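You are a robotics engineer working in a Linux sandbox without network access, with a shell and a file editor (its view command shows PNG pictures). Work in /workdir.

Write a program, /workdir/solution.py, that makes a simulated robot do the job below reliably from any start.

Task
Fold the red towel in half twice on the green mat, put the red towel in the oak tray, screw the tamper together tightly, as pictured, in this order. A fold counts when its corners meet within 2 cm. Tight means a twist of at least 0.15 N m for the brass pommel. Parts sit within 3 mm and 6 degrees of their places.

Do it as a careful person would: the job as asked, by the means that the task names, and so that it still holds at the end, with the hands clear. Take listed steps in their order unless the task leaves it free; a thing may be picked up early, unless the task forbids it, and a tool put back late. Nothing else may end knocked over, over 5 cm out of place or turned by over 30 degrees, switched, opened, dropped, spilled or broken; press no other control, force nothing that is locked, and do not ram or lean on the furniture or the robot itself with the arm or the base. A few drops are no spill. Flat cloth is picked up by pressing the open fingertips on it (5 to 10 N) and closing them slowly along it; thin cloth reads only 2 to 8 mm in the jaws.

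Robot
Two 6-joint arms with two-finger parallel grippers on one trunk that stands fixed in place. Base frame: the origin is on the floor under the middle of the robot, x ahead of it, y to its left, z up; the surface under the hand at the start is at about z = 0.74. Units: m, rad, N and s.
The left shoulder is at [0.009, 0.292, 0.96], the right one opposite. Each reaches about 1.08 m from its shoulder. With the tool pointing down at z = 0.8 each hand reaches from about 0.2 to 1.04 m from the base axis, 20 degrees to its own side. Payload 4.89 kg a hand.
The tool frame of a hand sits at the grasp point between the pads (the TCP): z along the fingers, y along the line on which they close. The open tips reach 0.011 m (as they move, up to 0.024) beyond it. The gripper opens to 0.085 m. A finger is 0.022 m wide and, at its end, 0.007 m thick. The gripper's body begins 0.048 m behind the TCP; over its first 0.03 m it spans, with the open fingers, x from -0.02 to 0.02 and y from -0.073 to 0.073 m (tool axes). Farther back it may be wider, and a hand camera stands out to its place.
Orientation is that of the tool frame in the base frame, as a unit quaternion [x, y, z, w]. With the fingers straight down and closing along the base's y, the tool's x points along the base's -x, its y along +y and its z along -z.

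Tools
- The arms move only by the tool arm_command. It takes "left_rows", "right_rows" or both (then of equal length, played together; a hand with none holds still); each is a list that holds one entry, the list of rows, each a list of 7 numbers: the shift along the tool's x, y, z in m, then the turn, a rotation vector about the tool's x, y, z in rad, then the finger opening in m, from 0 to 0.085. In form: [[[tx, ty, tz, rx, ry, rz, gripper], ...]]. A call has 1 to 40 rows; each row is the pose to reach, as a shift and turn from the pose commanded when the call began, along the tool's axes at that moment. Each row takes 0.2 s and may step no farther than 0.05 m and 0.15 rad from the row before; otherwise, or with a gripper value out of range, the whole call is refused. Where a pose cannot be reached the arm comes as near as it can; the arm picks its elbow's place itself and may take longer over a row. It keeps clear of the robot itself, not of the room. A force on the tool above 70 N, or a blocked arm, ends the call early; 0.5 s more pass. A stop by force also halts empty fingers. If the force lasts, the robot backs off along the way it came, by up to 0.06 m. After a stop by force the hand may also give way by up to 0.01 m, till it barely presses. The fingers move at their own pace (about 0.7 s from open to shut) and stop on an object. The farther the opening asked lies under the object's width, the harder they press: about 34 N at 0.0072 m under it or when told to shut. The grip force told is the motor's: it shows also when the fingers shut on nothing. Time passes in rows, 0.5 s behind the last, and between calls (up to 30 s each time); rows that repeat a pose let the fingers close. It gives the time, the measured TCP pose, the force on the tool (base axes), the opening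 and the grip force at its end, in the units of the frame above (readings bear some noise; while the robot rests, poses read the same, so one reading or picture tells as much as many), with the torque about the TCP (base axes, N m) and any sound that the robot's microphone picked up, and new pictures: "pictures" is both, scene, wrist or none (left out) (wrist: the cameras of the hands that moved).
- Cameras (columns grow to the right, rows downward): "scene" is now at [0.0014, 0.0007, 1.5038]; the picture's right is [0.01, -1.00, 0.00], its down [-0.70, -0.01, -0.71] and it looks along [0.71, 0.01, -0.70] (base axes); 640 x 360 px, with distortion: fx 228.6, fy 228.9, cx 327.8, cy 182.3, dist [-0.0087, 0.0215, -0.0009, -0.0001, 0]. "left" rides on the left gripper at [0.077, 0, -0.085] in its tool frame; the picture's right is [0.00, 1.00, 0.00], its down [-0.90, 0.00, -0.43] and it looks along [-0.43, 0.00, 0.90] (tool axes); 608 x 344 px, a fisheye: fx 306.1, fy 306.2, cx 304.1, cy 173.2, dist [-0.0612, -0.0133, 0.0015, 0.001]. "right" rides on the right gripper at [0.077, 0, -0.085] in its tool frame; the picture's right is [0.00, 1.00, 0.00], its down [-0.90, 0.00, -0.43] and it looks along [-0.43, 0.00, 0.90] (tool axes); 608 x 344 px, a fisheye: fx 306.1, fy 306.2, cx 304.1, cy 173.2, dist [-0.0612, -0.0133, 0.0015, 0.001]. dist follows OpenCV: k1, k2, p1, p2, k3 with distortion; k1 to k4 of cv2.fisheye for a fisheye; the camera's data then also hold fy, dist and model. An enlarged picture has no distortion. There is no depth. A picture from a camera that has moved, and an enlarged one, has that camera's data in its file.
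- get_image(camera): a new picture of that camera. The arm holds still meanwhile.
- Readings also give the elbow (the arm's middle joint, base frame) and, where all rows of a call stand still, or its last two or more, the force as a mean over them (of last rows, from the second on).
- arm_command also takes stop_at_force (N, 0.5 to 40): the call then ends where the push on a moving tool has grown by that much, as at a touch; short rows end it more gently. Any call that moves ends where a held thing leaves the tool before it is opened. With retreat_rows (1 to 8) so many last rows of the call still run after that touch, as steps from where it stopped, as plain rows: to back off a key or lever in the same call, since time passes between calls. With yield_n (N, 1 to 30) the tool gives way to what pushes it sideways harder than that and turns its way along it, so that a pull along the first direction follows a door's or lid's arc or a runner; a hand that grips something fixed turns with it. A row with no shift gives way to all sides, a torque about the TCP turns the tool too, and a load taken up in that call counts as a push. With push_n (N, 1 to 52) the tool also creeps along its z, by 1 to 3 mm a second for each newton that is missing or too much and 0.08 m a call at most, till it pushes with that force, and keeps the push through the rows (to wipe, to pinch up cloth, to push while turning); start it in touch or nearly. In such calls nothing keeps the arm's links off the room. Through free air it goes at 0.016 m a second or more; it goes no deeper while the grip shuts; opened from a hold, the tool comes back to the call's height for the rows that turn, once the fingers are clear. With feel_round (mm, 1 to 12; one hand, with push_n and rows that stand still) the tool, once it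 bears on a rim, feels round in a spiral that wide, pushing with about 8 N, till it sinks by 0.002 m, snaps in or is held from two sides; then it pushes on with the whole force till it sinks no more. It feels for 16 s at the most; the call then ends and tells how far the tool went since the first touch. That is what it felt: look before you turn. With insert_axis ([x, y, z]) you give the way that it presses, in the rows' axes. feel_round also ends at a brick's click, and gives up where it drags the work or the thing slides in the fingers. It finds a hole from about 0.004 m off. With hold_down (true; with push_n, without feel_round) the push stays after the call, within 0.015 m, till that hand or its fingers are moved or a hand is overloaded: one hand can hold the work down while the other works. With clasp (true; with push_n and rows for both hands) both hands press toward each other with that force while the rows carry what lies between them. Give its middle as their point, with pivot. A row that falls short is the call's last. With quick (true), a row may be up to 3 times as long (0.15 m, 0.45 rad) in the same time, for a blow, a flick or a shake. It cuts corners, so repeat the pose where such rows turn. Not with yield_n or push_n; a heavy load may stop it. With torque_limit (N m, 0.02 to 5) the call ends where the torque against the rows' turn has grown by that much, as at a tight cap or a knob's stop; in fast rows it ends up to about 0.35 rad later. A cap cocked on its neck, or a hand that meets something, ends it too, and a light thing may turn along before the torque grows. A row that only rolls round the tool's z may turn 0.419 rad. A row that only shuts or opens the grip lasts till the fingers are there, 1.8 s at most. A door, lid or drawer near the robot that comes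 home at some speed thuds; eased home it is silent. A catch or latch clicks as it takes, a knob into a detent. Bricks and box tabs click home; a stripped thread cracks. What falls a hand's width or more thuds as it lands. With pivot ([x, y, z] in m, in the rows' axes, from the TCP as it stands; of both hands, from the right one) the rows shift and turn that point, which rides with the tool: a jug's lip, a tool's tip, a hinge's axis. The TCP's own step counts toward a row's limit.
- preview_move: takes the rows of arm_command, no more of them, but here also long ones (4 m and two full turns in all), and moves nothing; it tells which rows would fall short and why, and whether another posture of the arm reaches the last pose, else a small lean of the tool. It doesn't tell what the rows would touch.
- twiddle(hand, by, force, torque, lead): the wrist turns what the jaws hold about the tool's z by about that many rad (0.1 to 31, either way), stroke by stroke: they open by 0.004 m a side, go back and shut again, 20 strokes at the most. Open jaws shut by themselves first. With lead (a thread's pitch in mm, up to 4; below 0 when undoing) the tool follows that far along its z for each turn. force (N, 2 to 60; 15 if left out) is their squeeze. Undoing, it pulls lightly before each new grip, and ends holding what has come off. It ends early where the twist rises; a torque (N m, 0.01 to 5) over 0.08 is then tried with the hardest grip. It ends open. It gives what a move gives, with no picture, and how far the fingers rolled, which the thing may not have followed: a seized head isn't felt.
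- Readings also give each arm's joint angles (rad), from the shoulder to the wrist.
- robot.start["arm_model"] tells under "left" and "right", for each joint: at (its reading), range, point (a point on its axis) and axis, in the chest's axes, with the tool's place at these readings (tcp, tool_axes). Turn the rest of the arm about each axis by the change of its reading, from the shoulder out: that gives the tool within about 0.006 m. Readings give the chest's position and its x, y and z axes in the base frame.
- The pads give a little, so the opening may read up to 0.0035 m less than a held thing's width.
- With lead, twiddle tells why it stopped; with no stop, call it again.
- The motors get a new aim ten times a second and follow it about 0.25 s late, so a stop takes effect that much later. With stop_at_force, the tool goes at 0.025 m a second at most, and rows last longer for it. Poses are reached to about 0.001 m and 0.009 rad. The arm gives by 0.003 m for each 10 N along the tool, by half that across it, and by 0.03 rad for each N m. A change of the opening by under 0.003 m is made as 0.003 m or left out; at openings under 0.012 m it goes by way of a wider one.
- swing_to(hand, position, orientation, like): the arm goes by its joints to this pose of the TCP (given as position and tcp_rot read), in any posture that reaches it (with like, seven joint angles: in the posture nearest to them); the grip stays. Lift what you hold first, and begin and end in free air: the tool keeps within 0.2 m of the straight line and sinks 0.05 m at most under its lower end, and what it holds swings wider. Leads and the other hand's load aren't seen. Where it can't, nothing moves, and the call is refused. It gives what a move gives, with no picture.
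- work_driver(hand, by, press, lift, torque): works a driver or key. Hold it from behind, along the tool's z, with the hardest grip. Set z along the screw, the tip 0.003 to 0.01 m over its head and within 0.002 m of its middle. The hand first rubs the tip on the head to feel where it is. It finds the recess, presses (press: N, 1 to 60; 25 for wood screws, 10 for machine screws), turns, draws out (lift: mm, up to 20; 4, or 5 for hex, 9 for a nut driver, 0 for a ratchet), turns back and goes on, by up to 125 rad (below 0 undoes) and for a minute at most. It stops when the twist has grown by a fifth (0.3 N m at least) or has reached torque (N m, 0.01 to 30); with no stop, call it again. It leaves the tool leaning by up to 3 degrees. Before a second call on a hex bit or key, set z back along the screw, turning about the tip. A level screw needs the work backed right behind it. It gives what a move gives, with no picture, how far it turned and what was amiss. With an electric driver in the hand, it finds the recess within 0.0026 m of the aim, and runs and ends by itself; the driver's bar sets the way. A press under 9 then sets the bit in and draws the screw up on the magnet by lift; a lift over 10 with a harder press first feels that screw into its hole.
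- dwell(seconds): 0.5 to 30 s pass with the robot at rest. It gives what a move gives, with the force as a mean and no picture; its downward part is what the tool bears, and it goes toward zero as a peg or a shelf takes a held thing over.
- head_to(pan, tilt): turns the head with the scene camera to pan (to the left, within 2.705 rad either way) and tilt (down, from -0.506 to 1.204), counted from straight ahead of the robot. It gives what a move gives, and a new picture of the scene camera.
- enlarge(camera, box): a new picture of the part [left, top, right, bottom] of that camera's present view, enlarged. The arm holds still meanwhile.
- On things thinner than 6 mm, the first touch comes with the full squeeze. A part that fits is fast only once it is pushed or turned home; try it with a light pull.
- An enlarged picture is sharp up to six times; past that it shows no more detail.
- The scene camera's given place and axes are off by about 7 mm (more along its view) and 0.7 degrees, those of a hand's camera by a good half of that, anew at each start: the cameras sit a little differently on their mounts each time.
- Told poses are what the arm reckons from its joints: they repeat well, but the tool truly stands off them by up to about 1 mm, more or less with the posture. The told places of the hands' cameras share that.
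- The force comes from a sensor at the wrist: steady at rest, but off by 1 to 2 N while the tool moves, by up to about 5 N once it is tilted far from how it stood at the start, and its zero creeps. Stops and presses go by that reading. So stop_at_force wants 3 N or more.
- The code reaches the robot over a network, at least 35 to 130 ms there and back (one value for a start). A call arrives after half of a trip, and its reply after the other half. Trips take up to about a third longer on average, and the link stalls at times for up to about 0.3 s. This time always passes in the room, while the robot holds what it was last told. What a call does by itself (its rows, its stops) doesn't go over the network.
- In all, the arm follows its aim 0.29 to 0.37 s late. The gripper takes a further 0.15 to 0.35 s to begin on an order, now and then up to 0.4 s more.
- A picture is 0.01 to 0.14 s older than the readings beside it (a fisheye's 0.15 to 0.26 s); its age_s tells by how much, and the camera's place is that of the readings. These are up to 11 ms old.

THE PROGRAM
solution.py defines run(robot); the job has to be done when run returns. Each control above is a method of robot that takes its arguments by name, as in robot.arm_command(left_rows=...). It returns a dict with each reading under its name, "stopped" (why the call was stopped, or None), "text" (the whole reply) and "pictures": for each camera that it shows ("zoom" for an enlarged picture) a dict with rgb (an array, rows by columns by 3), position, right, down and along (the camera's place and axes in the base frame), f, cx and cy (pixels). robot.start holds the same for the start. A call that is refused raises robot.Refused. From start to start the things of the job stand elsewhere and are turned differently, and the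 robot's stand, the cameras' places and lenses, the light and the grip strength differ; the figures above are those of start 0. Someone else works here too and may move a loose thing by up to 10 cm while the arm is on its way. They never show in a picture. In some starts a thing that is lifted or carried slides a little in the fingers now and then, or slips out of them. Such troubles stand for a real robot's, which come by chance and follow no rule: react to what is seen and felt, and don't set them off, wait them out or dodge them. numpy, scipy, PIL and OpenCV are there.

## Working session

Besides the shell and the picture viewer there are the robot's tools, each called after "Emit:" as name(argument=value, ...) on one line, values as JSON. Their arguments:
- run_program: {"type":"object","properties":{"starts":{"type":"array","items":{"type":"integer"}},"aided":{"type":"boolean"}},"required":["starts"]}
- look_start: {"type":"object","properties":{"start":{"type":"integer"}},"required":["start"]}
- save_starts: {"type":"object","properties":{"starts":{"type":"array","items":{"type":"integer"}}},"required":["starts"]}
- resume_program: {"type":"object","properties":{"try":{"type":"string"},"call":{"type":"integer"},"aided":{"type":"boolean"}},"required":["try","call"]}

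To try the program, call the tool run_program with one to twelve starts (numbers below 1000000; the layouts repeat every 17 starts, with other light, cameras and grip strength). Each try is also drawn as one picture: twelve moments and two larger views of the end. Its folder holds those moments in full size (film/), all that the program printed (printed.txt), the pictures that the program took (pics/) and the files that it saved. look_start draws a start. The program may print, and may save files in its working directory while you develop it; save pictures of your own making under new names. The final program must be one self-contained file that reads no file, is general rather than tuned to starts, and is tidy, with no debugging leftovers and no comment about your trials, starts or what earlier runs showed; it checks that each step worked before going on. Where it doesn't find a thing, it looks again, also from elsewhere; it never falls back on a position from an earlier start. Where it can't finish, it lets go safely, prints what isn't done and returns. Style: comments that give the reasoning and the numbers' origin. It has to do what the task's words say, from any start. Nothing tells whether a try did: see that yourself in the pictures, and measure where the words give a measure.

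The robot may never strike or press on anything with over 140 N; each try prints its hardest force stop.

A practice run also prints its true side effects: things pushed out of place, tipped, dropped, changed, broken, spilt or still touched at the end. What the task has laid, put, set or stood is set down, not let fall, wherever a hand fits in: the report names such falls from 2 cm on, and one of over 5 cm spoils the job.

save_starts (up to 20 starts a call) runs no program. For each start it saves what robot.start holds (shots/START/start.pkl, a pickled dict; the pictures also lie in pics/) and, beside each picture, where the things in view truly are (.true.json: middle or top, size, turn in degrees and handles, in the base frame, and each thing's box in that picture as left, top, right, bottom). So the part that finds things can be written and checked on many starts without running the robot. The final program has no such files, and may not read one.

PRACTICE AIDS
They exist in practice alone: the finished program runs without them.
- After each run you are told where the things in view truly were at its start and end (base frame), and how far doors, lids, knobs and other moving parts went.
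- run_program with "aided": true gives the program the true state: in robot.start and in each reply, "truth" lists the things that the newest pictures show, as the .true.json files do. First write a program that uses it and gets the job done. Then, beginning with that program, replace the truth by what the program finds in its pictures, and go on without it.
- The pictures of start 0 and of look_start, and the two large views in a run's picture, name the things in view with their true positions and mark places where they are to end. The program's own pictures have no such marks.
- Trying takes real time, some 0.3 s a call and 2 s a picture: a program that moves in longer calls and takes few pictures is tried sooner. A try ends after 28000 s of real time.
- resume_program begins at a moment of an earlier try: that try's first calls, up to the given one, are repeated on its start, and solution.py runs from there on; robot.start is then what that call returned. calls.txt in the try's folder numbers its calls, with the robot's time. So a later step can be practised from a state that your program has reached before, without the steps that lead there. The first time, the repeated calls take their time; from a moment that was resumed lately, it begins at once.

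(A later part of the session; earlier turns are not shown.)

```bash
cd /workdir/dev; cat a_head.py dbg.py b_motion.py
```

```text
import copy
import itertools

import cv2
import numpy as np
from scipy import ndimage, optimize
from scipy.spatial.transform import Rotation as Rot

HANDS = ("left", "right")
SIDE = {"left": 1.0, "right": -1.0}          # sign of y on each hand's own side
OTHER = {"left": "right", "right": "left"}
UP = np.array([0.0, 0.0, 1.0])


class Trouble(Exception):
    """A step cannot be finished; the text says why."""


class Mishap(Trouble):
    """An attempt went wrong in a way that a fresh attempt can mend."""


def unit(v):
    v = np.asarray(v, float)
    return v / (np.linalg.norm(v) + 1e-12)


def wrap(angle, period=2 * np.pi):
    return (angle + period / 2) % period - period / 2


def heading(v):
    return float(np.arctan2(v[1], v[0]))


def bearing(angle):
    return np.array([np.cos(angle), np.sin(angle)])


def at(xy, z):
    return np.array([xy[0], xy[1], z], float)


def down(yaw=0.0, nod=0.0):
    """Fingers down. At yaw 0 they close along the base's y and the camera is on the robot's
    side. nod swings the fingers away from the camera about their closing line, so both
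    fingertips stay equally high."""
    return Rot.from_rotvec([0, 0, yaw]) * Rot.from_quat([0, 1, 0, 0]) * Rot.from_rotvec([0, -nod, 0])


import time as _time, pickle as _pickle
_T0=_time.time()
def LOG(*a):
    with open('log.txt','a') as f:
        f.write(' '.join(str(np.round(x,3).tolist()) if isinstance(x,(np.ndarray,float,np.floating)) else str(x) for x in a)+'\n')
_N=[0]
def SAVE(name,im):
    _N[0]+=1
    cv2.imwrite(f'd{_N[0]:03d}_{name}.jpg',im[...,::-1] if im.ndim==3 else im,[cv2.IMWRITE_JPEG_QUALITY,90])
_TRUTH={}
def TRUE(reply,name):
    for t in reply.get('truth',[]): _TRUTH[t['name']]=t
    return _TRUTH.get(name)
def TW(a,tag):
    t=TRUE(a.reply,'red towel'); C=t and np.array(t['own_corners'])
    d=[] if not t else np.round([1000*np.linalg.norm(C[i]-C[j]) for i,j in ((0,3),(1,2),(0,1),(2,3),(0,2),(1,3))]).astype(int).tolist()
    LOG(f"[{a.reply['clock']:.0f}s]",tag,*( (str(np.round(C*1000).astype(int).tolist()).replace(' ',''),t['lies_open'],str(d).replace(' ','')) if t else ()),'w',*[float(round(a.width(h)*1000,1)) for h in HANDS], 'STOP '+str(a.reply['stopped'])[:100] if a.reply['stopped'] else '')
    if 'short' in a.reply['text'] or 'out of reach' in a.reply['text']: LOG('    TEXT',[l[:200] for l in a.reply['text'].split('\n') if 'short' in l or 'reach' in l])
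    return C
def KEEP(cell,top):
    C=TW(cell.arms,'look'); SAVE('top',top.rgb)
    cv2.imwrite(f'k{_N[0]:03d}.png',top.rgb[...,::-1])
    with open(f'k{_N[0]:03d}.txt','w') as f: f.write(repr(dict(C=None if C is None else C.tolist(),mat=[cell.mat.centre.tolist(),cell.mat.half.tolist(),float(cell.mat.yaw)])))
    top.n=_N[0]
def AID(cell,tips):
    C=np.array(_TRUTH['red towel']['own_corners'])
    for t in tips: t.corner=float(np.linalg.norm(C[:,:2]-t.xy,axis=1).min()<0.012)
def MARK(top,tips,pinches):
    im=top.rgb.copy(); P=lambda xy: tuple(int(round(v)) for v in top.plan.to_cell(xy))
    cv2.drawContours(im,cv2.findContours(top.mask.astype(np.uint8),0,1)[0],-1,(255,255,0),1)
    for t in tips: cv2.circle(im,P(t.xy),int(3+5*max(t.corner,0)),(0,255,255),1)
    for p in pinches:
        d=bearing(p.yaw+np.pi/2)*p.gap/2; cv2.line(im,P(p.xy-d),P(p.xy+d),(0,0,255),2)
    if 'red towel' in _TRUTH:
        for i,c in enumerate(_TRUTH['red towel']['own_corners']): cv2.putText(im,str(i),tuple(np.array(P(np.array(c)))+[-4,4]),0,0.45,(0,0,0),1)
    cv2.imwrite(f'd{top.n:03d}_top.jpg',im[...,::-1])
# ---------------------------------------------------------------------------- motion

class ArmModel:
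    """Kinematics from robot.start["arm_model"], to pick poses that the arm can reach."""

    def __init__(self, model, chest):
        self.used = [i for i, a in enumerate(model["axis"]) if np.linalg.norm(a) > 0.5]
        self.home = np.array(model["at"])[self.used]
        self.limits = np.array(model["range"])[self.used]
        self.points = np.array(model["point"])[self.used] + chest
        self.axes = np.array([unit(model["axis"][i]) for i in self.used])
        self.tcp = np.array(model["tcp"]) + chest
        self.tool = Rot.from_matrix(np.array(model["tool_axes"]).T).as_matrix()

    def forward(self, q):
        turn, shift, points, axes = np.eye(3), np.zeros(3), [], []
        for own, point, axis in zip(Rot.from_rotvec(self.axes * (q - self.home)[:, None]).as_matrix(),
                                    self.points, self.axes):
            points.append(turn @ point + shift)
            axes.append(turn @ axis)
            shift = shift + turn @ (point - own @ point)
            turn = turn @ own
        return turn @ self.tcp + shift, turn @ self.tool, np.array(points), np.array(axes)

    def reaches(self, position, rot, bend=0.3):
        """True if the pose is reached in the start's posture with the elbow bent by `bend`."""
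        q, goal = self.home.copy(), rot.as_matrix()
        for _ in range(30):
            tcp, tool, points, axes = self.forward(q)
            error = np.r_[position - tcp, 0.3 * Rot.from_matrix(goal @ tool.T).as_rotvec()]
            if np.linalg.norm(error) < 5e-4:
                return q[2] > bend and abs(q[4]) > 0.35 and abs(q[5]) < self.limits[5, 1] - 0.1
            jac = np.vstack([np.cross(axes, tcp - points).T, 0.3 * axes.T])
            step = np.linalg.solve(jac.T @ jac + 1e-4 * np.eye(6), jac.T @ error)
            q = np.clip(q + step * min(1.0, 0.5 / np.abs(step).max()), *self.limits.T)
        return False


class Arms:
    """Moves both hands to poses in the base frame and keeps track of what was commanded."""

    def __init__(self, robot):
        self.robot, self.reply = robot, robot.start
        chest = np.array(self.reply["chest position"])
        self.model = {h: ArmModel(self.reply["arm_model"][h], chest) for h in HANDS}
        self.pos = {h: self.measured(h)[0] for h in HANDS}
        self.rot = {h: self.measured(h)[1] for h in HANDS}
        self.gap = {h: min(0.085, self.width(h)) for h in HANDS}

    def measured(self, hand):
        return np.array(self.reply[hand + "_position"]), Rot.from_quat(self.reply[hand + "_tcp_rot"])

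    def width(self, hand):
        return self.reply[hand + "_width"]

    def force(self, hand):
        return np.array(self.reply.get(hand + "_mean force", self.reply[hand + "_wrist_force"]))

    def take_reply(self, reply):
        """After a stop or a press the commanded pose is no longer the last row: where the
        reading differs by more than the arm's accuracy (1 mm, 0.009 rad), go by the reading."""
        self.reply = reply
        for hand in HANDS:
            pos, rot = self.measured(hand)
            if np.linalg.norm(pos - self.pos[hand]) > 0.0015:
                self.pos[hand] = pos
            if (rot.inv() * self.rot[hand]).magnitude() > 0.012:
                self.rot[hand] = rot
        return reply

    def rows(self, paths):
        return {h + "_rows": [[np.r_[self.rot[h].inv().apply(p - self.pos[h]), (self.rot[h].inv() * r).as_rotvec(), g].tolist()
                               for p, r, g in path]] for h, path in paths.items()}

    def play(self, paths, **options):
        """paths: for each hand equally many (position, rotation, opening), one a row."""
        for first in range(0, len(next(iter(paths.values()))), 40):
            part = {h: path[first:first + 40] for h, path in paths.items()}
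            reply = self.robot.arm_command(**self.rows(part), **options)
            for hand, path in part.items():
                self.pos[hand], self.rot[hand], self.gap[hand] = path[-1]
            if self.take_reply(reply)["stopped"]:
                break
        return self.reply

    def paths(self, waypoints, step=0.045):
        """Straight lines through waypoints, each {hand: (position, rotation, opening)}; None
        keeps a value. The hands arrive together. Rows may step 0.05 m and 0.15 rad at most."""
        hands = {h for w in waypoints for h in w}
        now = {h: (self.pos[h], self.rot[h], self.gap[h]) for h in hands}
        paths = {h: [] for h in hands}
        for waypoint in waypoints:
            goal = {h: tuple(old if new is None else new for new, old in
                             zip(waypoint.get(h, (None,) * 3), now[h])) for h in hands}
            shift = {h: np.asarray(goal[h][0], float) - now[h][0] for h in hands}
            turn = {h: (now[h][1].inv() * goal[h][1]).as_rotvec() for h in hands}
            count = max(1, *(int(np.ceil(max(np.linalg.norm(shift[h]) / step, np.linalg.norm(turn[h]) / 0.145)))
                             for h in hands))
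            for h in hands:
                paths[h] += [(now[h][0] + shift[h] * k, now[h][1] * Rot.from_rotvec(turn[h] * k), goal[h][2])
                             for k in np.arange(1, count + 1) / count]
                now[h] = paths[h][-1]
        return paths

    def follow(self, *waypoints, step=0.045, settle=0, **options):
        return self.play({h: p + p[-1:] * settle for h, p in self.paths(waypoints, step).items()}, **options)

    def free(self, *waypoints):
        """Asks the robot whether it can go this way without meeting itself or falling short."""
        paths = {h: p[::-1][::1 + len(p) // 41][::-1] for h, p in self.paths(waypoints).items()}
        text = self.robot.preview_move(**self.rows(paths))["text"]
        if "fall short" in text: LOG('   preview:', text[:150])
        return "fall short" not in text

    def arrive(self, goal, **options):
        """Takes the hands to their poses together, or one after the other if they would meet."""
        singly = [{h: pose} for h, pose in goal.items()]
        for way in ([goal], singly, singly[::-1]):
            if self.free(*way):
                return self.follow(*way, **options)
        return None

    def go(self, hand, position=None, rot=None, gap=None, **options):
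        return self.follow({hand: (position, rot, gap)}, **options)

    def leaning(self, hand, position, yaw=0.0, least=0.0):
        """The most upright rotation that reaches there: leaning the fingers away from the
        shoulder brings the wrist nearer to it."""
        away = unit(np.asarray(position)[:2] - self.model[hand].points[0][:2])
        for lean in np.arange(least, 1.5, 0.08):
            rot = Rot.from_rotvec(lean * np.array([away[1], -away[0], 0])) * down(yaw)
            if self.model[hand].reaches(position, rot, 0.4):
                break
        return rot

    def pose(self, hand, position, yaw=0.0, gap=None):
        position = np.asarray(position, float)
        return position, self.leaning(hand, position, yaw), gap
```

```bash
cd /workdir/dev; cat c_cam.py d_cell.py e_look.py
```

```text
# ---------------------------------------------------------------------------- cameras

class View:
    """A picture with its camera: maps between base-frame points and pixels."""

    def __init__(self, picture):
        self.rgb = picture["rgb"]
        self.origin = np.array(picture["position"], float)
        self.axes = np.array([picture["right"], picture["down"], picture["along"]], float)
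        self.focal = np.array([picture["f"], picture.get("fy", picture["f"])])
        self.centre = np.array([picture["cx"], picture["cy"]])
        self.dist = np.array(picture.get("dist", np.zeros(5)), float)
        self.fisheye = picture.get("model") == "fisheye"

    def remounted(self, tool, error):
        """The same picture from a camera shifted and turned by `error`, given in the tool's axes."""
        view = copy.copy(self)
        view.origin = self.origin + tool.apply(error[:3])
        view.axes = Rot.from_rotvec(tool.apply(error[3:])).apply(self.axes)
        return view

    def pixels(self, points):
        x, y, z = np.moveaxis((np.asarray(points, float) - self.origin) @ self.axes.T, -1, 0)
        k = self.dist
        if self.fisheye:
            r = np.hypot(x, y) + 1e-12
            t = np.arctan2(r, z)
            s = t * (1 + k[0] * t ** 2 + k[1] * t ** 4 + k[2] * t ** 6 + k[3] * t ** 8) / r
            u, v = x * s, y * s
        else:
            x, y = x / np.maximum(z, 1e-3), y / np.maximum(z, 1e-3)
            r2 = x * x + y * y
            s = 1 + k[0] * r2 + k[1] * r2 ** 2 + k[4] * r2 ** 3
            u = x * s + 2 * k[2] * x * y + k[3] * (r2 + 2 * x * x)
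            v = y * s + k[2] * (r2 + 2 * y * y) + 2 * k[3] * x * y
        return np.stack([u, v], -1) * self.focal + self.centre

    def rays(self, pixels):
        flat = ((np.asarray(pixels, float).reshape(-1, 1, 2) - self.centre) / self.focal)
        undo = cv2.fisheye.undistortPoints if self.fisheye else cv2.undistortPoints
        flat = undo(flat, np.eye(3), self.dist).reshape(-1, 2)
        rays = np.c_[flat, np.ones(len(flat))] @ self.axes
        return (rays / np.linalg.norm(rays, axis=1)[:, None]).reshape(np.shape(pixels)[:-1] + (3,))

    def on_level(self, pixels, z):
        rays = self.rays(pixels)
        return self.origin + rays * ((z - self.origin[2]) / rays[..., 2:])

    def sample(self, points, image=None):
        uv = self.pixels(points).astype(np.float32)
        return cv2.remap(self.rgb if image is None else image, uv[..., 0], uv[..., 1], cv2.INTER_LINEAR)


class Plan:
    """A grid on a level plane, as seen from above: rows run toward the robot, columns to its right."""

    def __init__(self, centre, half, z, res=0.001):
        self.corner, self.res, self.z = np.asarray(centre[:2]) + half, res, z
        rows, cols = np.meshgrid(*(np.arange(int(2 * h / res) + 1) for h in half), indexing="ij")
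        self.xy = self.corner - np.stack([rows, cols], -1) * res
        self.points = np.concatenate([self.xy, np.full(rows.shape + (1,), z)], -1)

    def to_xy(self, col_row):
        return self.corner - np.asarray(col_row, float)[..., ::-1] * self.res

    def to_cell(self, xy):
        return ((self.corner - np.asarray(xy)[..., :2]) / self.res)[..., ::-1]




# ---------------------------------------------------------------------------- the work place

TABLE = 0.74            # height of the table, from the task
MAT = TABLE + 0.002     # the mat is a thin sheet on it


def chroma(rgb, blur=0.7):
    """ln(R/G) and ln(B/G): they depend little on shade, and a colour cast only shifts them."""
    logs = np.log(cv2.GaussianBlur(rgb.astype(np.float32), (0, 0), blur) + 3)
    return logs[..., 0] - logs[..., 1], logs[..., 2] - logs[..., 1]


def is_green(rgb):
    """The mat's green exceeds its red and blue by 14 % or more; white things stay under 5 %."""
    return np.maximum(*chroma(rgb, 1.0)) < -0.07


def disk(radius):
    return cv2.getStructuringElement(cv2.MORPH_ELLIPSE, (2 * radius + 1,) * 2)


def morph(mask, operation, radius):
    return cv2.morphologyEx(mask.astype(np.uint8), operation, disk(radius)) > 0


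def largest(mask):
    labels, count = ndimage.label(mask)
    return labels == 1 + np.bincount(labels.ravel())[1:].argmax() if count else mask


class Rectangle:
    """A level rectangle; `half` holds its half sides along `yaw` (within 45 degrees of x) and across."""

    def __init__(self, centre, half, yaw):
        self.centre, self.half, self.yaw = np.array(centre, float), np.array(half, float), yaw
        self.axes = np.array([bearing(yaw), bearing(yaw + np.pi / 2)])

    @classmethod
    def around(cls, points):
        centre, size, degrees = cv2.minAreaRect(np.asarray(points, np.float32) * 1000)
        yaw = wrap(np.radians(degrees), np.pi / 2)
        swapped = round((np.radians(degrees) - yaw) / (np.pi / 2)) % 2
        return cls(np.array(centre) / 1000, np.array(size[::-1] if swapped else size) / 2000, yaw)

    def point(self, along, across):
        return self.centre + np.stack(np.broadcast_arrays(along, across), -1) @ self.axes

    def local(self, xy):
        return (np.asarray(xy)[..., :2] - self.centre) @ self.axes.T

    def depth(self, xy):
        """How far inside the rim these points are."""
        return (self.half - np.abs(self.local(xy))).min(-1)


class Cell:
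    """The robot at its table: knows the mat, and where the hand cameras truly sit."""

    def __init__(self, robot):
        self.robot, self.arms = robot, Arms(robot)
        self.mount = {h: np.zeros(6) for h in HANDS}
        self.mat = self.front = None

    def view(self, hand, picture=None):
        picture = picture or self.robot.get_image(camera=hand)["pictures"][hand]
        return View(picture).remounted(self.arms.measured(hand)[1], self.mount[hand])

    def spot_mat(self):
        """Roughly, with the head; if need be with the hands drawn aside and the head turned."""
        plan = Plan([0.8, 0.0], np.array([0.5, 0.8]), MAT, 0.004)
        picture = self.robot.start["pictures"]["scene"]
        for pan in (0.0, 0.4, -0.4, None):
            green = largest(morph(is_green(View(picture).sample(plan.points)), cv2.MORPH_OPEN, 2))
            if green.sum() * plan.res ** 2 > 0.04:      # at least half a towel's area
                return Rectangle.around(plan.xy[green])
            if pan is None:
                raise Trouble("the green mat is not to be seen")
            self.arms.follow({h: self.arms.pose(h, [0.5, SIDE[h] * 0.45, TABLE + 0.3]) for h in HANDS})
            picture = self.robot.head_to(pan=pan, tilt=0.78)["pictures"]["scene"]

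    def survey(self):
        """The hand cameras are some 4 mm and 0.4 degrees off their told mounts. The mat's rim
        must come out the same from every pose, which gives both the mounts and the mat."""
        arms, mat, shots = self.arms, self.spot_mat(), []
        for along, across, height, yaw in ((0.03, 0.17, 0.25, 3.0), (-0.04, 0.15, 0.22, 1.5), (-0.05, 0.17, 0.30, 0)):
            reply = arms.follow({h: arms.pose(h, at(mat.point(along, SIDE[h] * across), MAT + height),
                                              -SIDE[h] * yaw, 0.085) for h in HANDS}, settle=2, pictures="wrist")
            shots += [(h, View(reply["pictures"][h]), arms.measured(h)[1]) for h in HANDS]
        self.mat, self.mount = fit_mat_and_mounts(mat, shots)
        self.front = table_front(self.mat, [view.remounted(tool, self.mount[h]) for h, view, tool in shots[-2:]])
        LOG('mat', self.mat.centre, self.mat.half * 2, self.mat.yaw, 'front', self.front, 'true', TRUE(self.robot.start, 'green mat'))
        LOG('mount', *[self.mount[h] * 1000 for h in HANDS])


def rim_pixels(view, mat, reach):
    """Pixels on the mat's rim, sought within `reach` of where `mat` has it, with the rim's side."""
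    steps, found = np.arange(-reach, reach, 0.0005), []
    for axis in (0, 1):
        for sign in (-1, 1):
            normal = sign * mat.axes[axis]
            starts = mat.centre + normal * mat.half[axis] + np.outer(
                np.linspace(-0.93, 0.93, 40) * mat.half[1 - axis], mat.axes[1 - axis])
            points = np.concatenate([starts[:, None] + steps[:, None] * normal,
                                     np.full((40, len(steps), 1), MAT)], -1)
            for line, rgb in zip(points, view.sample(points)):
                green = is_green(rgb[None])[0]
                rise = ndimage.gaussian_filter1d(rgb[:, 0].astype(float), 2, order=1)
                k = 12 + rise[12:-12].argmax()
                # Green inside and a far brighter, neutral table outside: not the towel or a finger.
                if green[k - 12:k - 8].all() and rgb[k + 10].min() > 1.25 * rgb[k - 10].max():
                    weight = np.maximum(rise[k - 6:k + 7] - 0.3 * rise[k], 0) + 1e-9
                    found.append(np.r_[view.pixels(np.average(line[k - 6:k + 7], 0, weight)), axis, sign])
    return np.array(found).reshape(-1, 4)


def fit_mat_and_mounts(mat, shots):
    spread = np.tile([0.004] * 3 + [0.007] * 3, 2)
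    x = np.r_[np.zeros(12), mat.centre, mat.half, mat.yaw]

    def unpack(x):
        return Rectangle(x[12:14], x[14:16], x[16]), dict(zip(HANDS, x[:12].reshape(2, 6)))

    def misfit(x, rims):
        mat, mount = unpack(x)
        errors = [x[:12] / spread]
        for (hand, view, tool), rim in zip(shots, rims):
            if len(rim):
                local = mat.local(view.remounted(tool, mount[hand]).on_level(rim[:, :2], MAT))
                axis = rim[:, 2].astype(int)
                errors.append((local[np.arange(len(rim)), axis] * rim[:, 3] - mat.half[axis]) / 0.001)
        return np.concatenate(errors)

    for reach in (0.05, 0.012):
        mat, mount = unpack(x)
        rims = [rim_pixels(view.remounted(tool, mount[hand]), mat, reach) for hand, view, tool in shots]
        if sum(map(len, rims)) < 100:
            raise Trouble("the hand cameras do not show the mat's rim")
        x = optimize.least_squares(misfit, x, args=(rims,), loss="soft_l1", x_scale=0.001).x
    LOG('rim', [len(r) for r in rims], np.percentile(np.abs(misfit(x, rims)[12:]), [50, 90, 99]))
    return unpack(x)


def table_front(mat, views):
    """The table's front edge, in the mat's `along`: where the white before the mat ends."""
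    along = -mat.half[0] - np.arange(0.008, 0.15, 0.001)
    xy = mat.point(along[:, None], np.linspace(-1.2, 1.2, 25) * mat.half[1])
    points = np.concatenate([xy, np.full(xy.shape[:2] + (1,), TABLE)], -1)
    white = np.max([view.sample(points).min(-1) for view in views], 0)
    return along[np.percentile(np.argmax(white < 0.6 * np.median(white[0]), 0), 75).astype(int)]


# ---------------------------------------------------------------------------- seeing the towel

LONG, SHORT = 0.357, 0.247      # the towel's sides, measured on the mat
PLAID = 0.040                   # from stripe to stripe


def red_cloth(rgb, mat_tint, blur=0.7):
    """Against the mat's colour the towel's red adds about 1.0 to ln(R/G) and its cream stripes 0.3.
    Oak, brass and the floor are reddish too, but far poorer in blue."""
    red, blue = np.array(chroma(rgb, blur)) - np.reshape(mat_tint, (2, 1, 1))
    return (red > 0.7) & (blue > -0.15), red > 0.2


def mat_tint(rgb):
    green = is_green(rgb)
    return [np.median(c[green]) for c in chroma(rgb)]


class Top:
    """The towel as one picture shows it, redrawn from straight above at 1 mm a cell."""

    def __init__(self, view, mat, z=MAT + 0.002):
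        self.plan = plan = Plan(mat.centre, mat.half + [0.08, 0.14], z)
        self.rgb = view.sample(plan.points)
        inside = mat.depth(plan.xy) > 0.003
        self.red, other = red_cloth(self.rgb, mat_tint(self.rgb))
        self.red = morph(self.red, cv2.MORPH_OPEN, 1)
        body = largest(morph(self.red, cv2.MORPH_CLOSE, 9))         # bridges the 8 mm stripes
        hems = other & inside & morph(body, cv2.MORPH_DILATE, 12)   # stripes along the outline
        self.mask = ndimage.binary_fill_holes(largest(morph(hems | (body & (self.red | other | ~inside)), cv2.MORPH_OPEN, 2)))
        self.area = self.mask.sum() * plan.res ** 2
        self.cream = np.clip(1 - (chroma(self.rgb)[0] - mat_tint(self.rgb)[0] - 0.3) / 0.7, 0, 1)

    def cells(self, image, xy):
        col_row = self.plan.to_cell(xy)
        return ndimage.map_coordinates(image.astype(np.float32), [col_row[..., 1], col_row[..., 0]], order=1)

    def outline(self):
        """Points 1 mm apart, counterclockwise."""
        contours = cv2.findContours(self.mask.astype(np.uint8), cv2.RETR_EXTERNAL, cv2.CHAIN_APPROX_NONE)[0]
        xy = ndimage.gaussian_filter1d(self.plan.to_xy(contours[0][:, 0]), 1.5, axis=0, mode="wrap")
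        arc = np.r_[0, np.cumsum(np.linalg.norm(np.diff(xy, axis=0), axis=1))]
        return np.stack([np.interp(np.arange(0, arc[-1], 0.001), arc, c) for c in xy.T], -1)

    def tips(self):
        """Where the outline turns outward by 40 degrees or more within 15 mm either way."""
        xy = self.outline()
        ahead, behind = np.roll(xy, -15, 0) - xy, np.roll(xy, 15, 0) - xy
        turn = wrap(np.arctan2(*ahead.T[::-1]) - np.arctan2(*-behind.T[::-1]))
        peaks = np.flatnonzero((turn == ndimage.maximum_filter1d(turn, 31, mode="wrap")) & (turn > 0.7))
        return [squared(Tip(xy[k], unit(unit(ahead[k]) + unit(behind[k])), np.pi - turn[k]), np.roll(xy, -k, 0))
                for k in peaks]

    def tip_near(self, xy):
        """The outline's corner within 3 cm of this place, or None."""
        tips = [tip.xy for tip in self.tips() if np.linalg.norm(tip.xy - xy) < 0.03]
        return min(tips, key=lambda seen: np.linalg.norm(seen - xy), default=None)

    def weave(self):
        """The stripes' direction at each cell as exp(4i * angle), times their contrast."""
        smooth = cv2.GaussianBlur(self.cream, (0, 0), 1.5)
        slope = -cv2.Sobel(smooth, cv2.CV_32F, 0, 1) - 1j * cv2.Sobel(smooth, cv2.CV_32F, 1, 0)
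        return slope ** 4 / (np.abs(slope) ** 2 + 1e-9) * morph(self.mask, cv2.MORPH_ERODE, 4)

    def stripes(self, corner, hems):
        """The two families of stripes in the 8 cm square inside a corner whose hems run along `hems`:
        each one's normal, and how far along it from the corner a stripe lies."""
        steps = np.arange(0.006, 0.087, 0.002)
        offsets = np.stack(np.meshgrid(steps, steps, indexing="ij"), -1) @ hems
        weight = np.outer(*[np.hanning(len(steps))] * 2) * self.cells(self.mask, corner + offsets) + 1e-9
        cream = self.cells(self.cream, corner + offsets)
        cream = (cream - np.average(cream, weights=weight)) * weight / weight.sum()
        normals, places = [], []
        for hem in hems:
            tried = bearing(heading(hem) + np.arange(-0.4, 0.41, 0.01)).T
            waves = np.tensordot(cream, np.exp(2j * np.pi * (offsets @ tried.T) / PLAID))
            best = np.abs(waves).argmax()
            normals.append(tried[best])
            places.append(np.angle(waves[best]) * PLAID / (2 * np.pi))
        return np.array(normals), np.array(places)

    def corner_by_plaid(self, corner, hems, insets):
        """Where the uppermost layer has its corner, if that is within half a plaid of the guess. The
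        stripes show it on top of other cloth too; `insets` are their distances from the two hems."""
        for _ in range(2):
            normals, places = self.stripes(corner, hems)
            corner = corner + np.linalg.solve(normals, wrap(places - insets, PLAID))
        return corner

    def runs_along(self, weave, p, q):
        """1 if a band of cloth beside the line pq has its stripes along and across that line."""
        along = unit(q - p)
        line = p + np.arange(0, np.linalg.norm(q - p), 0.002)[:, None, None] * along
        scores = []
        for side in (-1, 1):
            band = line + side * np.arange(0.006, 0.045, 0.002)[:, None] * [-along[1], along[0]]
            fit = (weave * np.exp(-4j * heading(along))).real
            scores.append(self.cells(fit, band).sum() / (self.cells(np.abs(weave), band).sum() + 1e-6)
                          * self.cells(self.mask, band).mean())
        return max(scores)


class Tip:
    def __init__(self, xy, inward, angle=np.pi / 2):
        self.xy, self.inward, self.angle, self.corner = xy, inward, angle, 0.0


def squared(tip, outline):
    """A corner that curls up looks blunt. If the outline runs off it in two straight hems at about
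    a right angle, the corner belongs where they meet."""
    hems = [outline[15:50], outline[-15:-50:-1]]
    ways = [unit(hem[-12:].mean(0) - hem[:12].mean(0)) for hem in hems]
    if abs(ways[0] @ ways[1]) < 0.5:
        meet = hems[0].mean(0) + ways[0] * np.linalg.solve(np.c_[ways[0], -ways[1]], hems[1].mean(0) - hems[0].mean(0))[0]
        if np.linalg.norm(meet - tip.xy) < 0.015:
            return Tip(meet, unit(ways[0] + ways[1]), np.arccos(ways[0] @ ways[1]))
    return tip


def look_down(cell, along=-0.045, hand="left"):
    """From 0.33 m the camera sees the whole mat short of the fingertips; the other hand stands aside."""
    arms, mat, other = cell.arms, cell.mat, OTHER[hand]
    arms.arrive({hand: arms.pose(hand, at(mat.point(along, SIDE[hand] * 0.02), MAT + 0.33), 0, 0.085),
                 other: arms.pose(other, at(mat.point(-0.06, SIDE[other] * 0.29), MAT + 0.22), 0, 0.04)}, settle=1)
    top = Top(cell.view(hand), mat)
    KEEP(cell, top)
    return top
```

```bash
cd /workdir/dev; cat f_cloth.py
```

```text
# ---------------------------------------------------------------------------- handling cloth

TIP = 0.024     # the shut fingertips lie this far beyond the TCP


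def fingertips(arms, hand):
    return arms.pos[hand] + arms.rot[hand].apply([0, 0, TIP])


def span(arms):
    return np.linalg.norm(fingertips(arms, "left") - fingertips(arms, "right"))


def tip_pose(arms, hand, point, yaw, gap=None, lean=0.0):
    """The pose that puts the fingertips at this point."""
    rot = arms.leaning(hand, np.asarray(point) + TIP * UP, yaw, lean)
    return point - rot.apply([0, 0, TIP]), rot, gap


def finger_reach(gap):
    """How far the tips lie beyond the TCP: 0.011 m open, 0.024 m shut, on an arc in between."""
    return TIP - 0.013 * (gap / 0.085) ** 2.3


class Pinch:
    """How a hand takes an edge of cloth: one finger `depth` inside it and one just beyond it,
    closing along `inward`, with the camera turned toward `away` as far as that allows."""

    def __init__(self, arms, hand, tip, away, depth):
        self.hand, self.edge, self.depth, self.cost, self.pins = hand, tip.xy, depth, np.inf, 1
        choices = []
        for skew, flip, nod in itertools.product(np.arange(-1.2, 1.21, 0.2), (0, np.pi), np.arange(0, 0.7, 0.07)):
            yaw = -SIDE[hand] * 0.8 + wrap(heading(tip.inward) + np.pi / 2 + skew + flip + SIDE[hand] * 0.8)
            if abs(yaw + SIDE[hand] * 0.8) < 2.5:
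                choices.append((2 * abs(skew) + 2 * nod + 0.3 * (1 + bearing(yaw) @ away) ** 2, yaw, nod, skew))
        for cost, self.yaw, self.nod, skew in sorted(choices):
            self.inward = bearing(heading(tip.inward) + skew)
            if all(arms.model[hand].reaches(*self.pose(lift)[:2], bend) for lift, bend in ((0, 0.3), (0.09, 0.15))):
                self.cost = cost
                break

    def pose(self, lift=0.0):
        """A nodding finger, 0.022 m wide, touches with one edge; that edge goes to the spot."""
        rot, gap = down(self.yaw, self.nod), self.depth + 0.008
        spot = at(self.edge + self.inward * (self.depth - gap / 2), MAT + 0.002 + lift)
        return spot - rot.apply([min(0.009, 0.05 * self.nod), 0, finger_reach(gap)]), rot, gap


class Ridge(Pinch):
    """Both fingers on the cloth, shutting evenly on a ridge that rises at the tip."""

    def __init__(self, *args):
        super().__init__(*args)
        self.pins = 0

    def pose(self, lift=0.0):
        rot, gap = down(self.yaw, self.nod), self.depth
        return at(self.edge, MAT + 0.002 + lift) - rot.apply([min(0.009, 0.05 * self.nod), 0, finger_reach(gap)]), rot, gap


def holds(arms, hand, least=0.0006):
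    """One layer reads 1.5 mm in the jaws, a hem that is barely caught 1 mm, empty jaws under 0.4 mm."""
    return arms.width(hand) > least


def gather(arms, pinches):
    """Presses the open tips on with 7 N and shuts them slowly. The hand moves along as they shut, so
    that the inner finger pins the cloth and the outer one gathers the edge against it."""
    arms.follow({p.hand: p.pose(0.002) for p in pinches}, settle=1)
    TW(arms, 'down')
    paths = {}
    for p in pinches:
        gap = arms.gap[p.hand]
        steps = np.linspace(gap, 0.014, 5)[1:]
        asked = np.r_[[gap] * 4, steps, 0, 0, 0]
        reached = np.r_[[gap] * 5, steps, 0.007, 0.003]     # the fingers lag by a row
        paths[p.hand] = [(arms.pos[p.hand] + at(p.pins * p.inward * (gap - r) / 2, 0), arms.rot[p.hand], g)
                         for g, r in zip(asked, reached)]
    arms.play(paths, push_n=7)
    TW(arms, 'shut')
    arms.follow({p.hand: (arms.pos[p.hand] + 0.015 * UP, None, 0) for p in pinches}, settle=1)
    TW(arms, 'up')


def pinch(cell, pinches):
    """Looks again from above each spot, since the towel may have been moved. The camera stands beside
    the closing line, so a raised edge gives no parallax along it."""
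    arms = cell.arms
    reply = arms.arrive({p.hand: p.pose(0.09) for p in pinches}, settle=2, pictures="wrist")
    if not reply:
        return False
    for p in pinches:
        top = Top(cell.view(p.hand, reply["pictures"][p.hand]), cell.mat)
        seen = top.tip_near(p.edge)
        LOG('  refine', p.hand, p.edge, seen, 'yaw', p.yaw, 'nod', p.nod); SAVE('hover', top.rgb)
        if seen is None:
            return False
        p.edge = seen
    return catch(arms, pinches)


def catch(arms, pinches):
    """A miss, or a hem barely caught, is tried again a little deeper."""
    empty = list(pinches)
    for _ in range(4):
        gather(arms, empty)
        empty = [p for p in empty if not holds(arms, p.hand, 0.00135)]
        if not empty:
            return True
        for p in empty:
            p.depth += 0.004
        arms.follow({p.hand: p.pose(0.025) for p in empty}, settle=2)
    let_go(arms, [p.hand for p in pinches])
    return False


def carry(arms, *waypoints, **options):
    """Moves hands that hold cloth, and checks that they still do."""
    reply = arms.follow(*waypoints, **options)
    if reply["stopped"] or not all(holds(arms, h) for h in waypoints[0]):
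        TW(arms, 'SLIP')
        raise Mishap("the towel slipped out of the fingers")
    return reply


def let_go(arms, hands):
    arms.follow({h: (None, None, 0.025) for h in hands}, settle=1)
    arms.follow({h: (arms.pos[h] + 0.07 * UP, None, None) for h in hands})


def abreast(cell, along, half, height, across=0.012):
    """Both hands side by side over the mat, jaws in the plane of the cloth, cameras outward."""
    return {h: tip_pose(cell.arms, h, at(cell.mat.point(along, across + SIDE[h] * half), MAT + height),
                        cell.mat.yaw - SIDE[h] * np.pi / 2) for h in HANDS}


def hanging_length(cell, picture):
    """How far the towel hangs below the fingertips, by the head's picture."""
    arms = cell.arms
    left, right = (fingertips(arms, h) for h in HANDS)
    drop = np.arange(0, 0.45, 0.003)
    points = (left + right) / 2 + np.arange(-0.25, 0.25, 0.003)[:, None] * unit(right - left) - drop[:, None, None] * UP
    view = View(picture)
    sheet = view.sample(points)
    red = red_cloth(sheet, mat_tint(View(cell.robot.start["pictures"]["scene"]).rgb))[0]
    red = largest(morph(red, cv2.MORPH_CLOSE, 4))
    SAVE('sheet', np.hstack([sheet, sheet * red[..., None]]))
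    return drop[red.any(1)].max() if red.any() else 0.0


def spread_between(cell, pinches):
    """Lifts the towel by two points, draws it taut, and drags it over the table's front edge
    onto the mat: whatever hangs is pulled out straight and lands with its corners trailing."""
    arms, mat = cell.arms, cell.mat
    ends = {p.hand: p for p in pinches}
    middle, line = (ends["left"].xy + ends["right"].xy) / 2, ends["left"].xy - ends["right"].xy
    half, angle, goal = np.linalg.norm(line) / 2 - 0.003, wrap(heading(line) - mat.yaw - np.pi / 2), mat.point(-0.06, 0.012)
    path = []
    for k, height in ((0.1, 0.12), (0.4, 0.24), (0.7, 0.32), (1.0, 0.36)):
        way = bearing(mat.yaw + np.pi / 2 + (1 - k) * angle)
        path.append({h: tip_pose(arms, h, at(middle + k * (goal - middle) + SIDE[h] * half * way, MAT + height),
                                 p.yaw + k * (mat.yaw - SIDE[h] * np.pi / 2 - p.yaw)) for h, p in ends.items()})
    arms.follow(*path, settle=1)
    TW(arms, 'lifted')
    reply = arms.follow({h: (arms.pos[h] + at(SIDE[h] * (0.225 - half) * mat.axes[1], 0), None, None) for h in HANDS},
                        step=0.005, stop_at_force=3, pictures="scene")
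    TW(arms, 'taut')
    span = np.linalg.norm(fingertips(arms, "left") - fingertips(arms, "right"))
    if not reply["stopped"]:
        lay_from_one(cell, max(HANDS, key=arms.width))
        return None
    length = hanging_length(cell, reply["pictures"]["scene"])
    LOG('span', span, 'length', length)
    SAVE('hang', cell.robot.enlarge(camera='scene', box=[240, 40, 420, 220])['pictures']['zoom']['rgb'])
    half = min(span / 2 - 0.002, mat.half[1] - 0.022)
    end = min(-mat.half[0] + 0.025 + length, mat.half[0] - 0.025)
    extra = max(length - 0.26, 0)
    path = [abreast(cell, cell.front - 0.04, half, min(length + 0.05, 0.36)), abreast(cell, cell.front - 0.04, half, 0.14),
            abreast(cell, cell.front + 0.05, half, 0.05)]
    if extra:
        path += [abreast(cell, end, half, 0.05 + 1.5 * extra), abreast(cell, end - 0.04, half, 0.03)]
    else:
        path += [abreast(cell, end - 0.06, half, 0.02)]
    arms.follow(*path, abreast(cell, end, half, 0.01), step=0.04)
    TW(arms, 'laid')
    let_go(arms, HANDS)
    return span


def lay_from_one(cell, hand):
    """Drags the towel across the mat from one hand, so that its lowest corner trails."""
    arms, mat, side, other = cell.arms, cell.mat, SIDE[hand], OTHER[hand]
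    LOG('one hand', hand)
    arms.follow({hand: tip_pose(arms, hand, at(mat.point(-0.03, -side * 0.12), MAT + 0.44), 0),
                 other: arms.pose(other, at(mat.point(-0.06, -side * 0.42), MAT + 0.3), 0)}, settle=3)
    arms.follow(*[{hand: tip_pose(arms, hand, at(mat.point(-0.03, side * across), MAT + height), 0)}
                  for across, height in ((-0.06, 0.36), (0.15, 0.12), (0.13, 0.04), (0.15, 0.015))], step=0.035)
    let_go(arms, [hand])


def flat_corners(top):
    """The towel's rectangle if it lies open and smooth, else None."""
    box = Rectangle.around(top.outline())
    LOG('box', box.half * 2, box.yaw, 'area', top.area / (LONG * SHORT), 'fill', top.area / (4 * box.half.prod()))
    return box if top.area > 0.93 * LONG * SHORT and top.area > 0.92 * 4 * box.half.prod() else None


def choose_pair(cell, top, random):
    tips, weave, ranked = top.tips(), top.weave(), []
    AID(cell, tips)
    for a, b in itertools.combinations(tips, 2):
        apart = np.linalg.norm(a.xy - b.xy)
        if apart > 0.15:
            hem = top.runs_along(weave, a.xy, b.xy)
            score = a.corner + b.corner + 2 * min(apart, LONG) / LONG + 2 * np.clip(hem / 0.5, 0, 1) ** 2 * np.clip((apart - 0.25) / 0.06, 0, 1)
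            ranked.append((score + random.uniform(0, 0.2), a, b, hem))
    for score, a, b, hem in sorted(ranked, key=lambda r: -r[0]):
        choices = []
        for left, right in ((a, b), (b, a)):
            way = unit(left.xy - right.xy)
            if way[1] > -0.3:
                pinches = [Pinch(cell.arms, h, tip, SIDE[h] * way, *((0.008, 0.035) if tip.corner > 0.5 else (0.016, 0.05)))
                           for h, tip in zip(HANDS, (left, right))]
                choices.append((sum(p.cost for p in pinches) - way[1], pinches))
        cost, pinches = min(choices, key=lambda c: c[0])
        if np.isfinite(cost):
            LOG('pair', a.xy, b.xy, a.corner, b.corner, 'hem', hem, 'score', score, 'cost', cost, [round(p.yaw, 2) for p in pinches])
            MARK(top, tips, pinches)
            return pinches
    return None


def spread(cell, random):
    for _ in range(5):
        top = look_down(cell)
        box = flat_corners(top)
        if box:
            return top, box
        pinches = choose_pair(cell, top, random)
        if pinches:
            pinch(cell, pinches)
            spread_between(cell, pinches)
        else:
            tip = max(top.tips(), key=lambda t: t.corner - t.angle)
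            hand = "left" if tip.xy[1] > 0 else "right"
            pinch(cell, [Pinch(cell.arms, hand, tip, np.array([-1, 0]), 0.016, 0.05)])
            lay_from_one(cell, hand)
    raise Trouble("the towel does not lie open")


def iron(arms, pinches):
    """Lays curled corners flat: the inner finger pins the cloth, and the outer one, tilted 3 mm clear
    of it, sweeps outward over the corner as the jaws open."""
    def pose(p, gap, lift):
        rot = Rot.from_rotvec(0.003 / (gap + 0.007) * np.array([-p.inward[1], p.inward[0], 0])) * down(p.yaw, p.nod)
        spot = at(p.edge + p.inward * (0.058 - gap / 2), MAT + 0.003 + lift)
        return spot - rot.apply([min(0.009, 0.05 * p.nod), 0, finger_reach(gap)]), rot, gap

    asked = np.r_[[0.013] * 4, np.arange(0.02, 0.07, 0.007), 0.069, 0.069]
    if arms.arrive({p.hand: pose(p, asked[0], 0.05) for p in pinches}):
        arms.follow({p.hand: pose(p, asked[0], 0.002) for p in pinches}, settle=1)
        arms.play({p.hand: [pose(p, reached, 0.002)[:2] + (gap,) for gap, reached in zip(asked, np.r_[asked[0], asked])]
                   for p in pinches}, push_n=5)
        arms.follow({p.hand: (arms.pos[p.hand] + 0.04 * UP, None, None) for p in pinches})
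        TW(arms, 'ironed')
```

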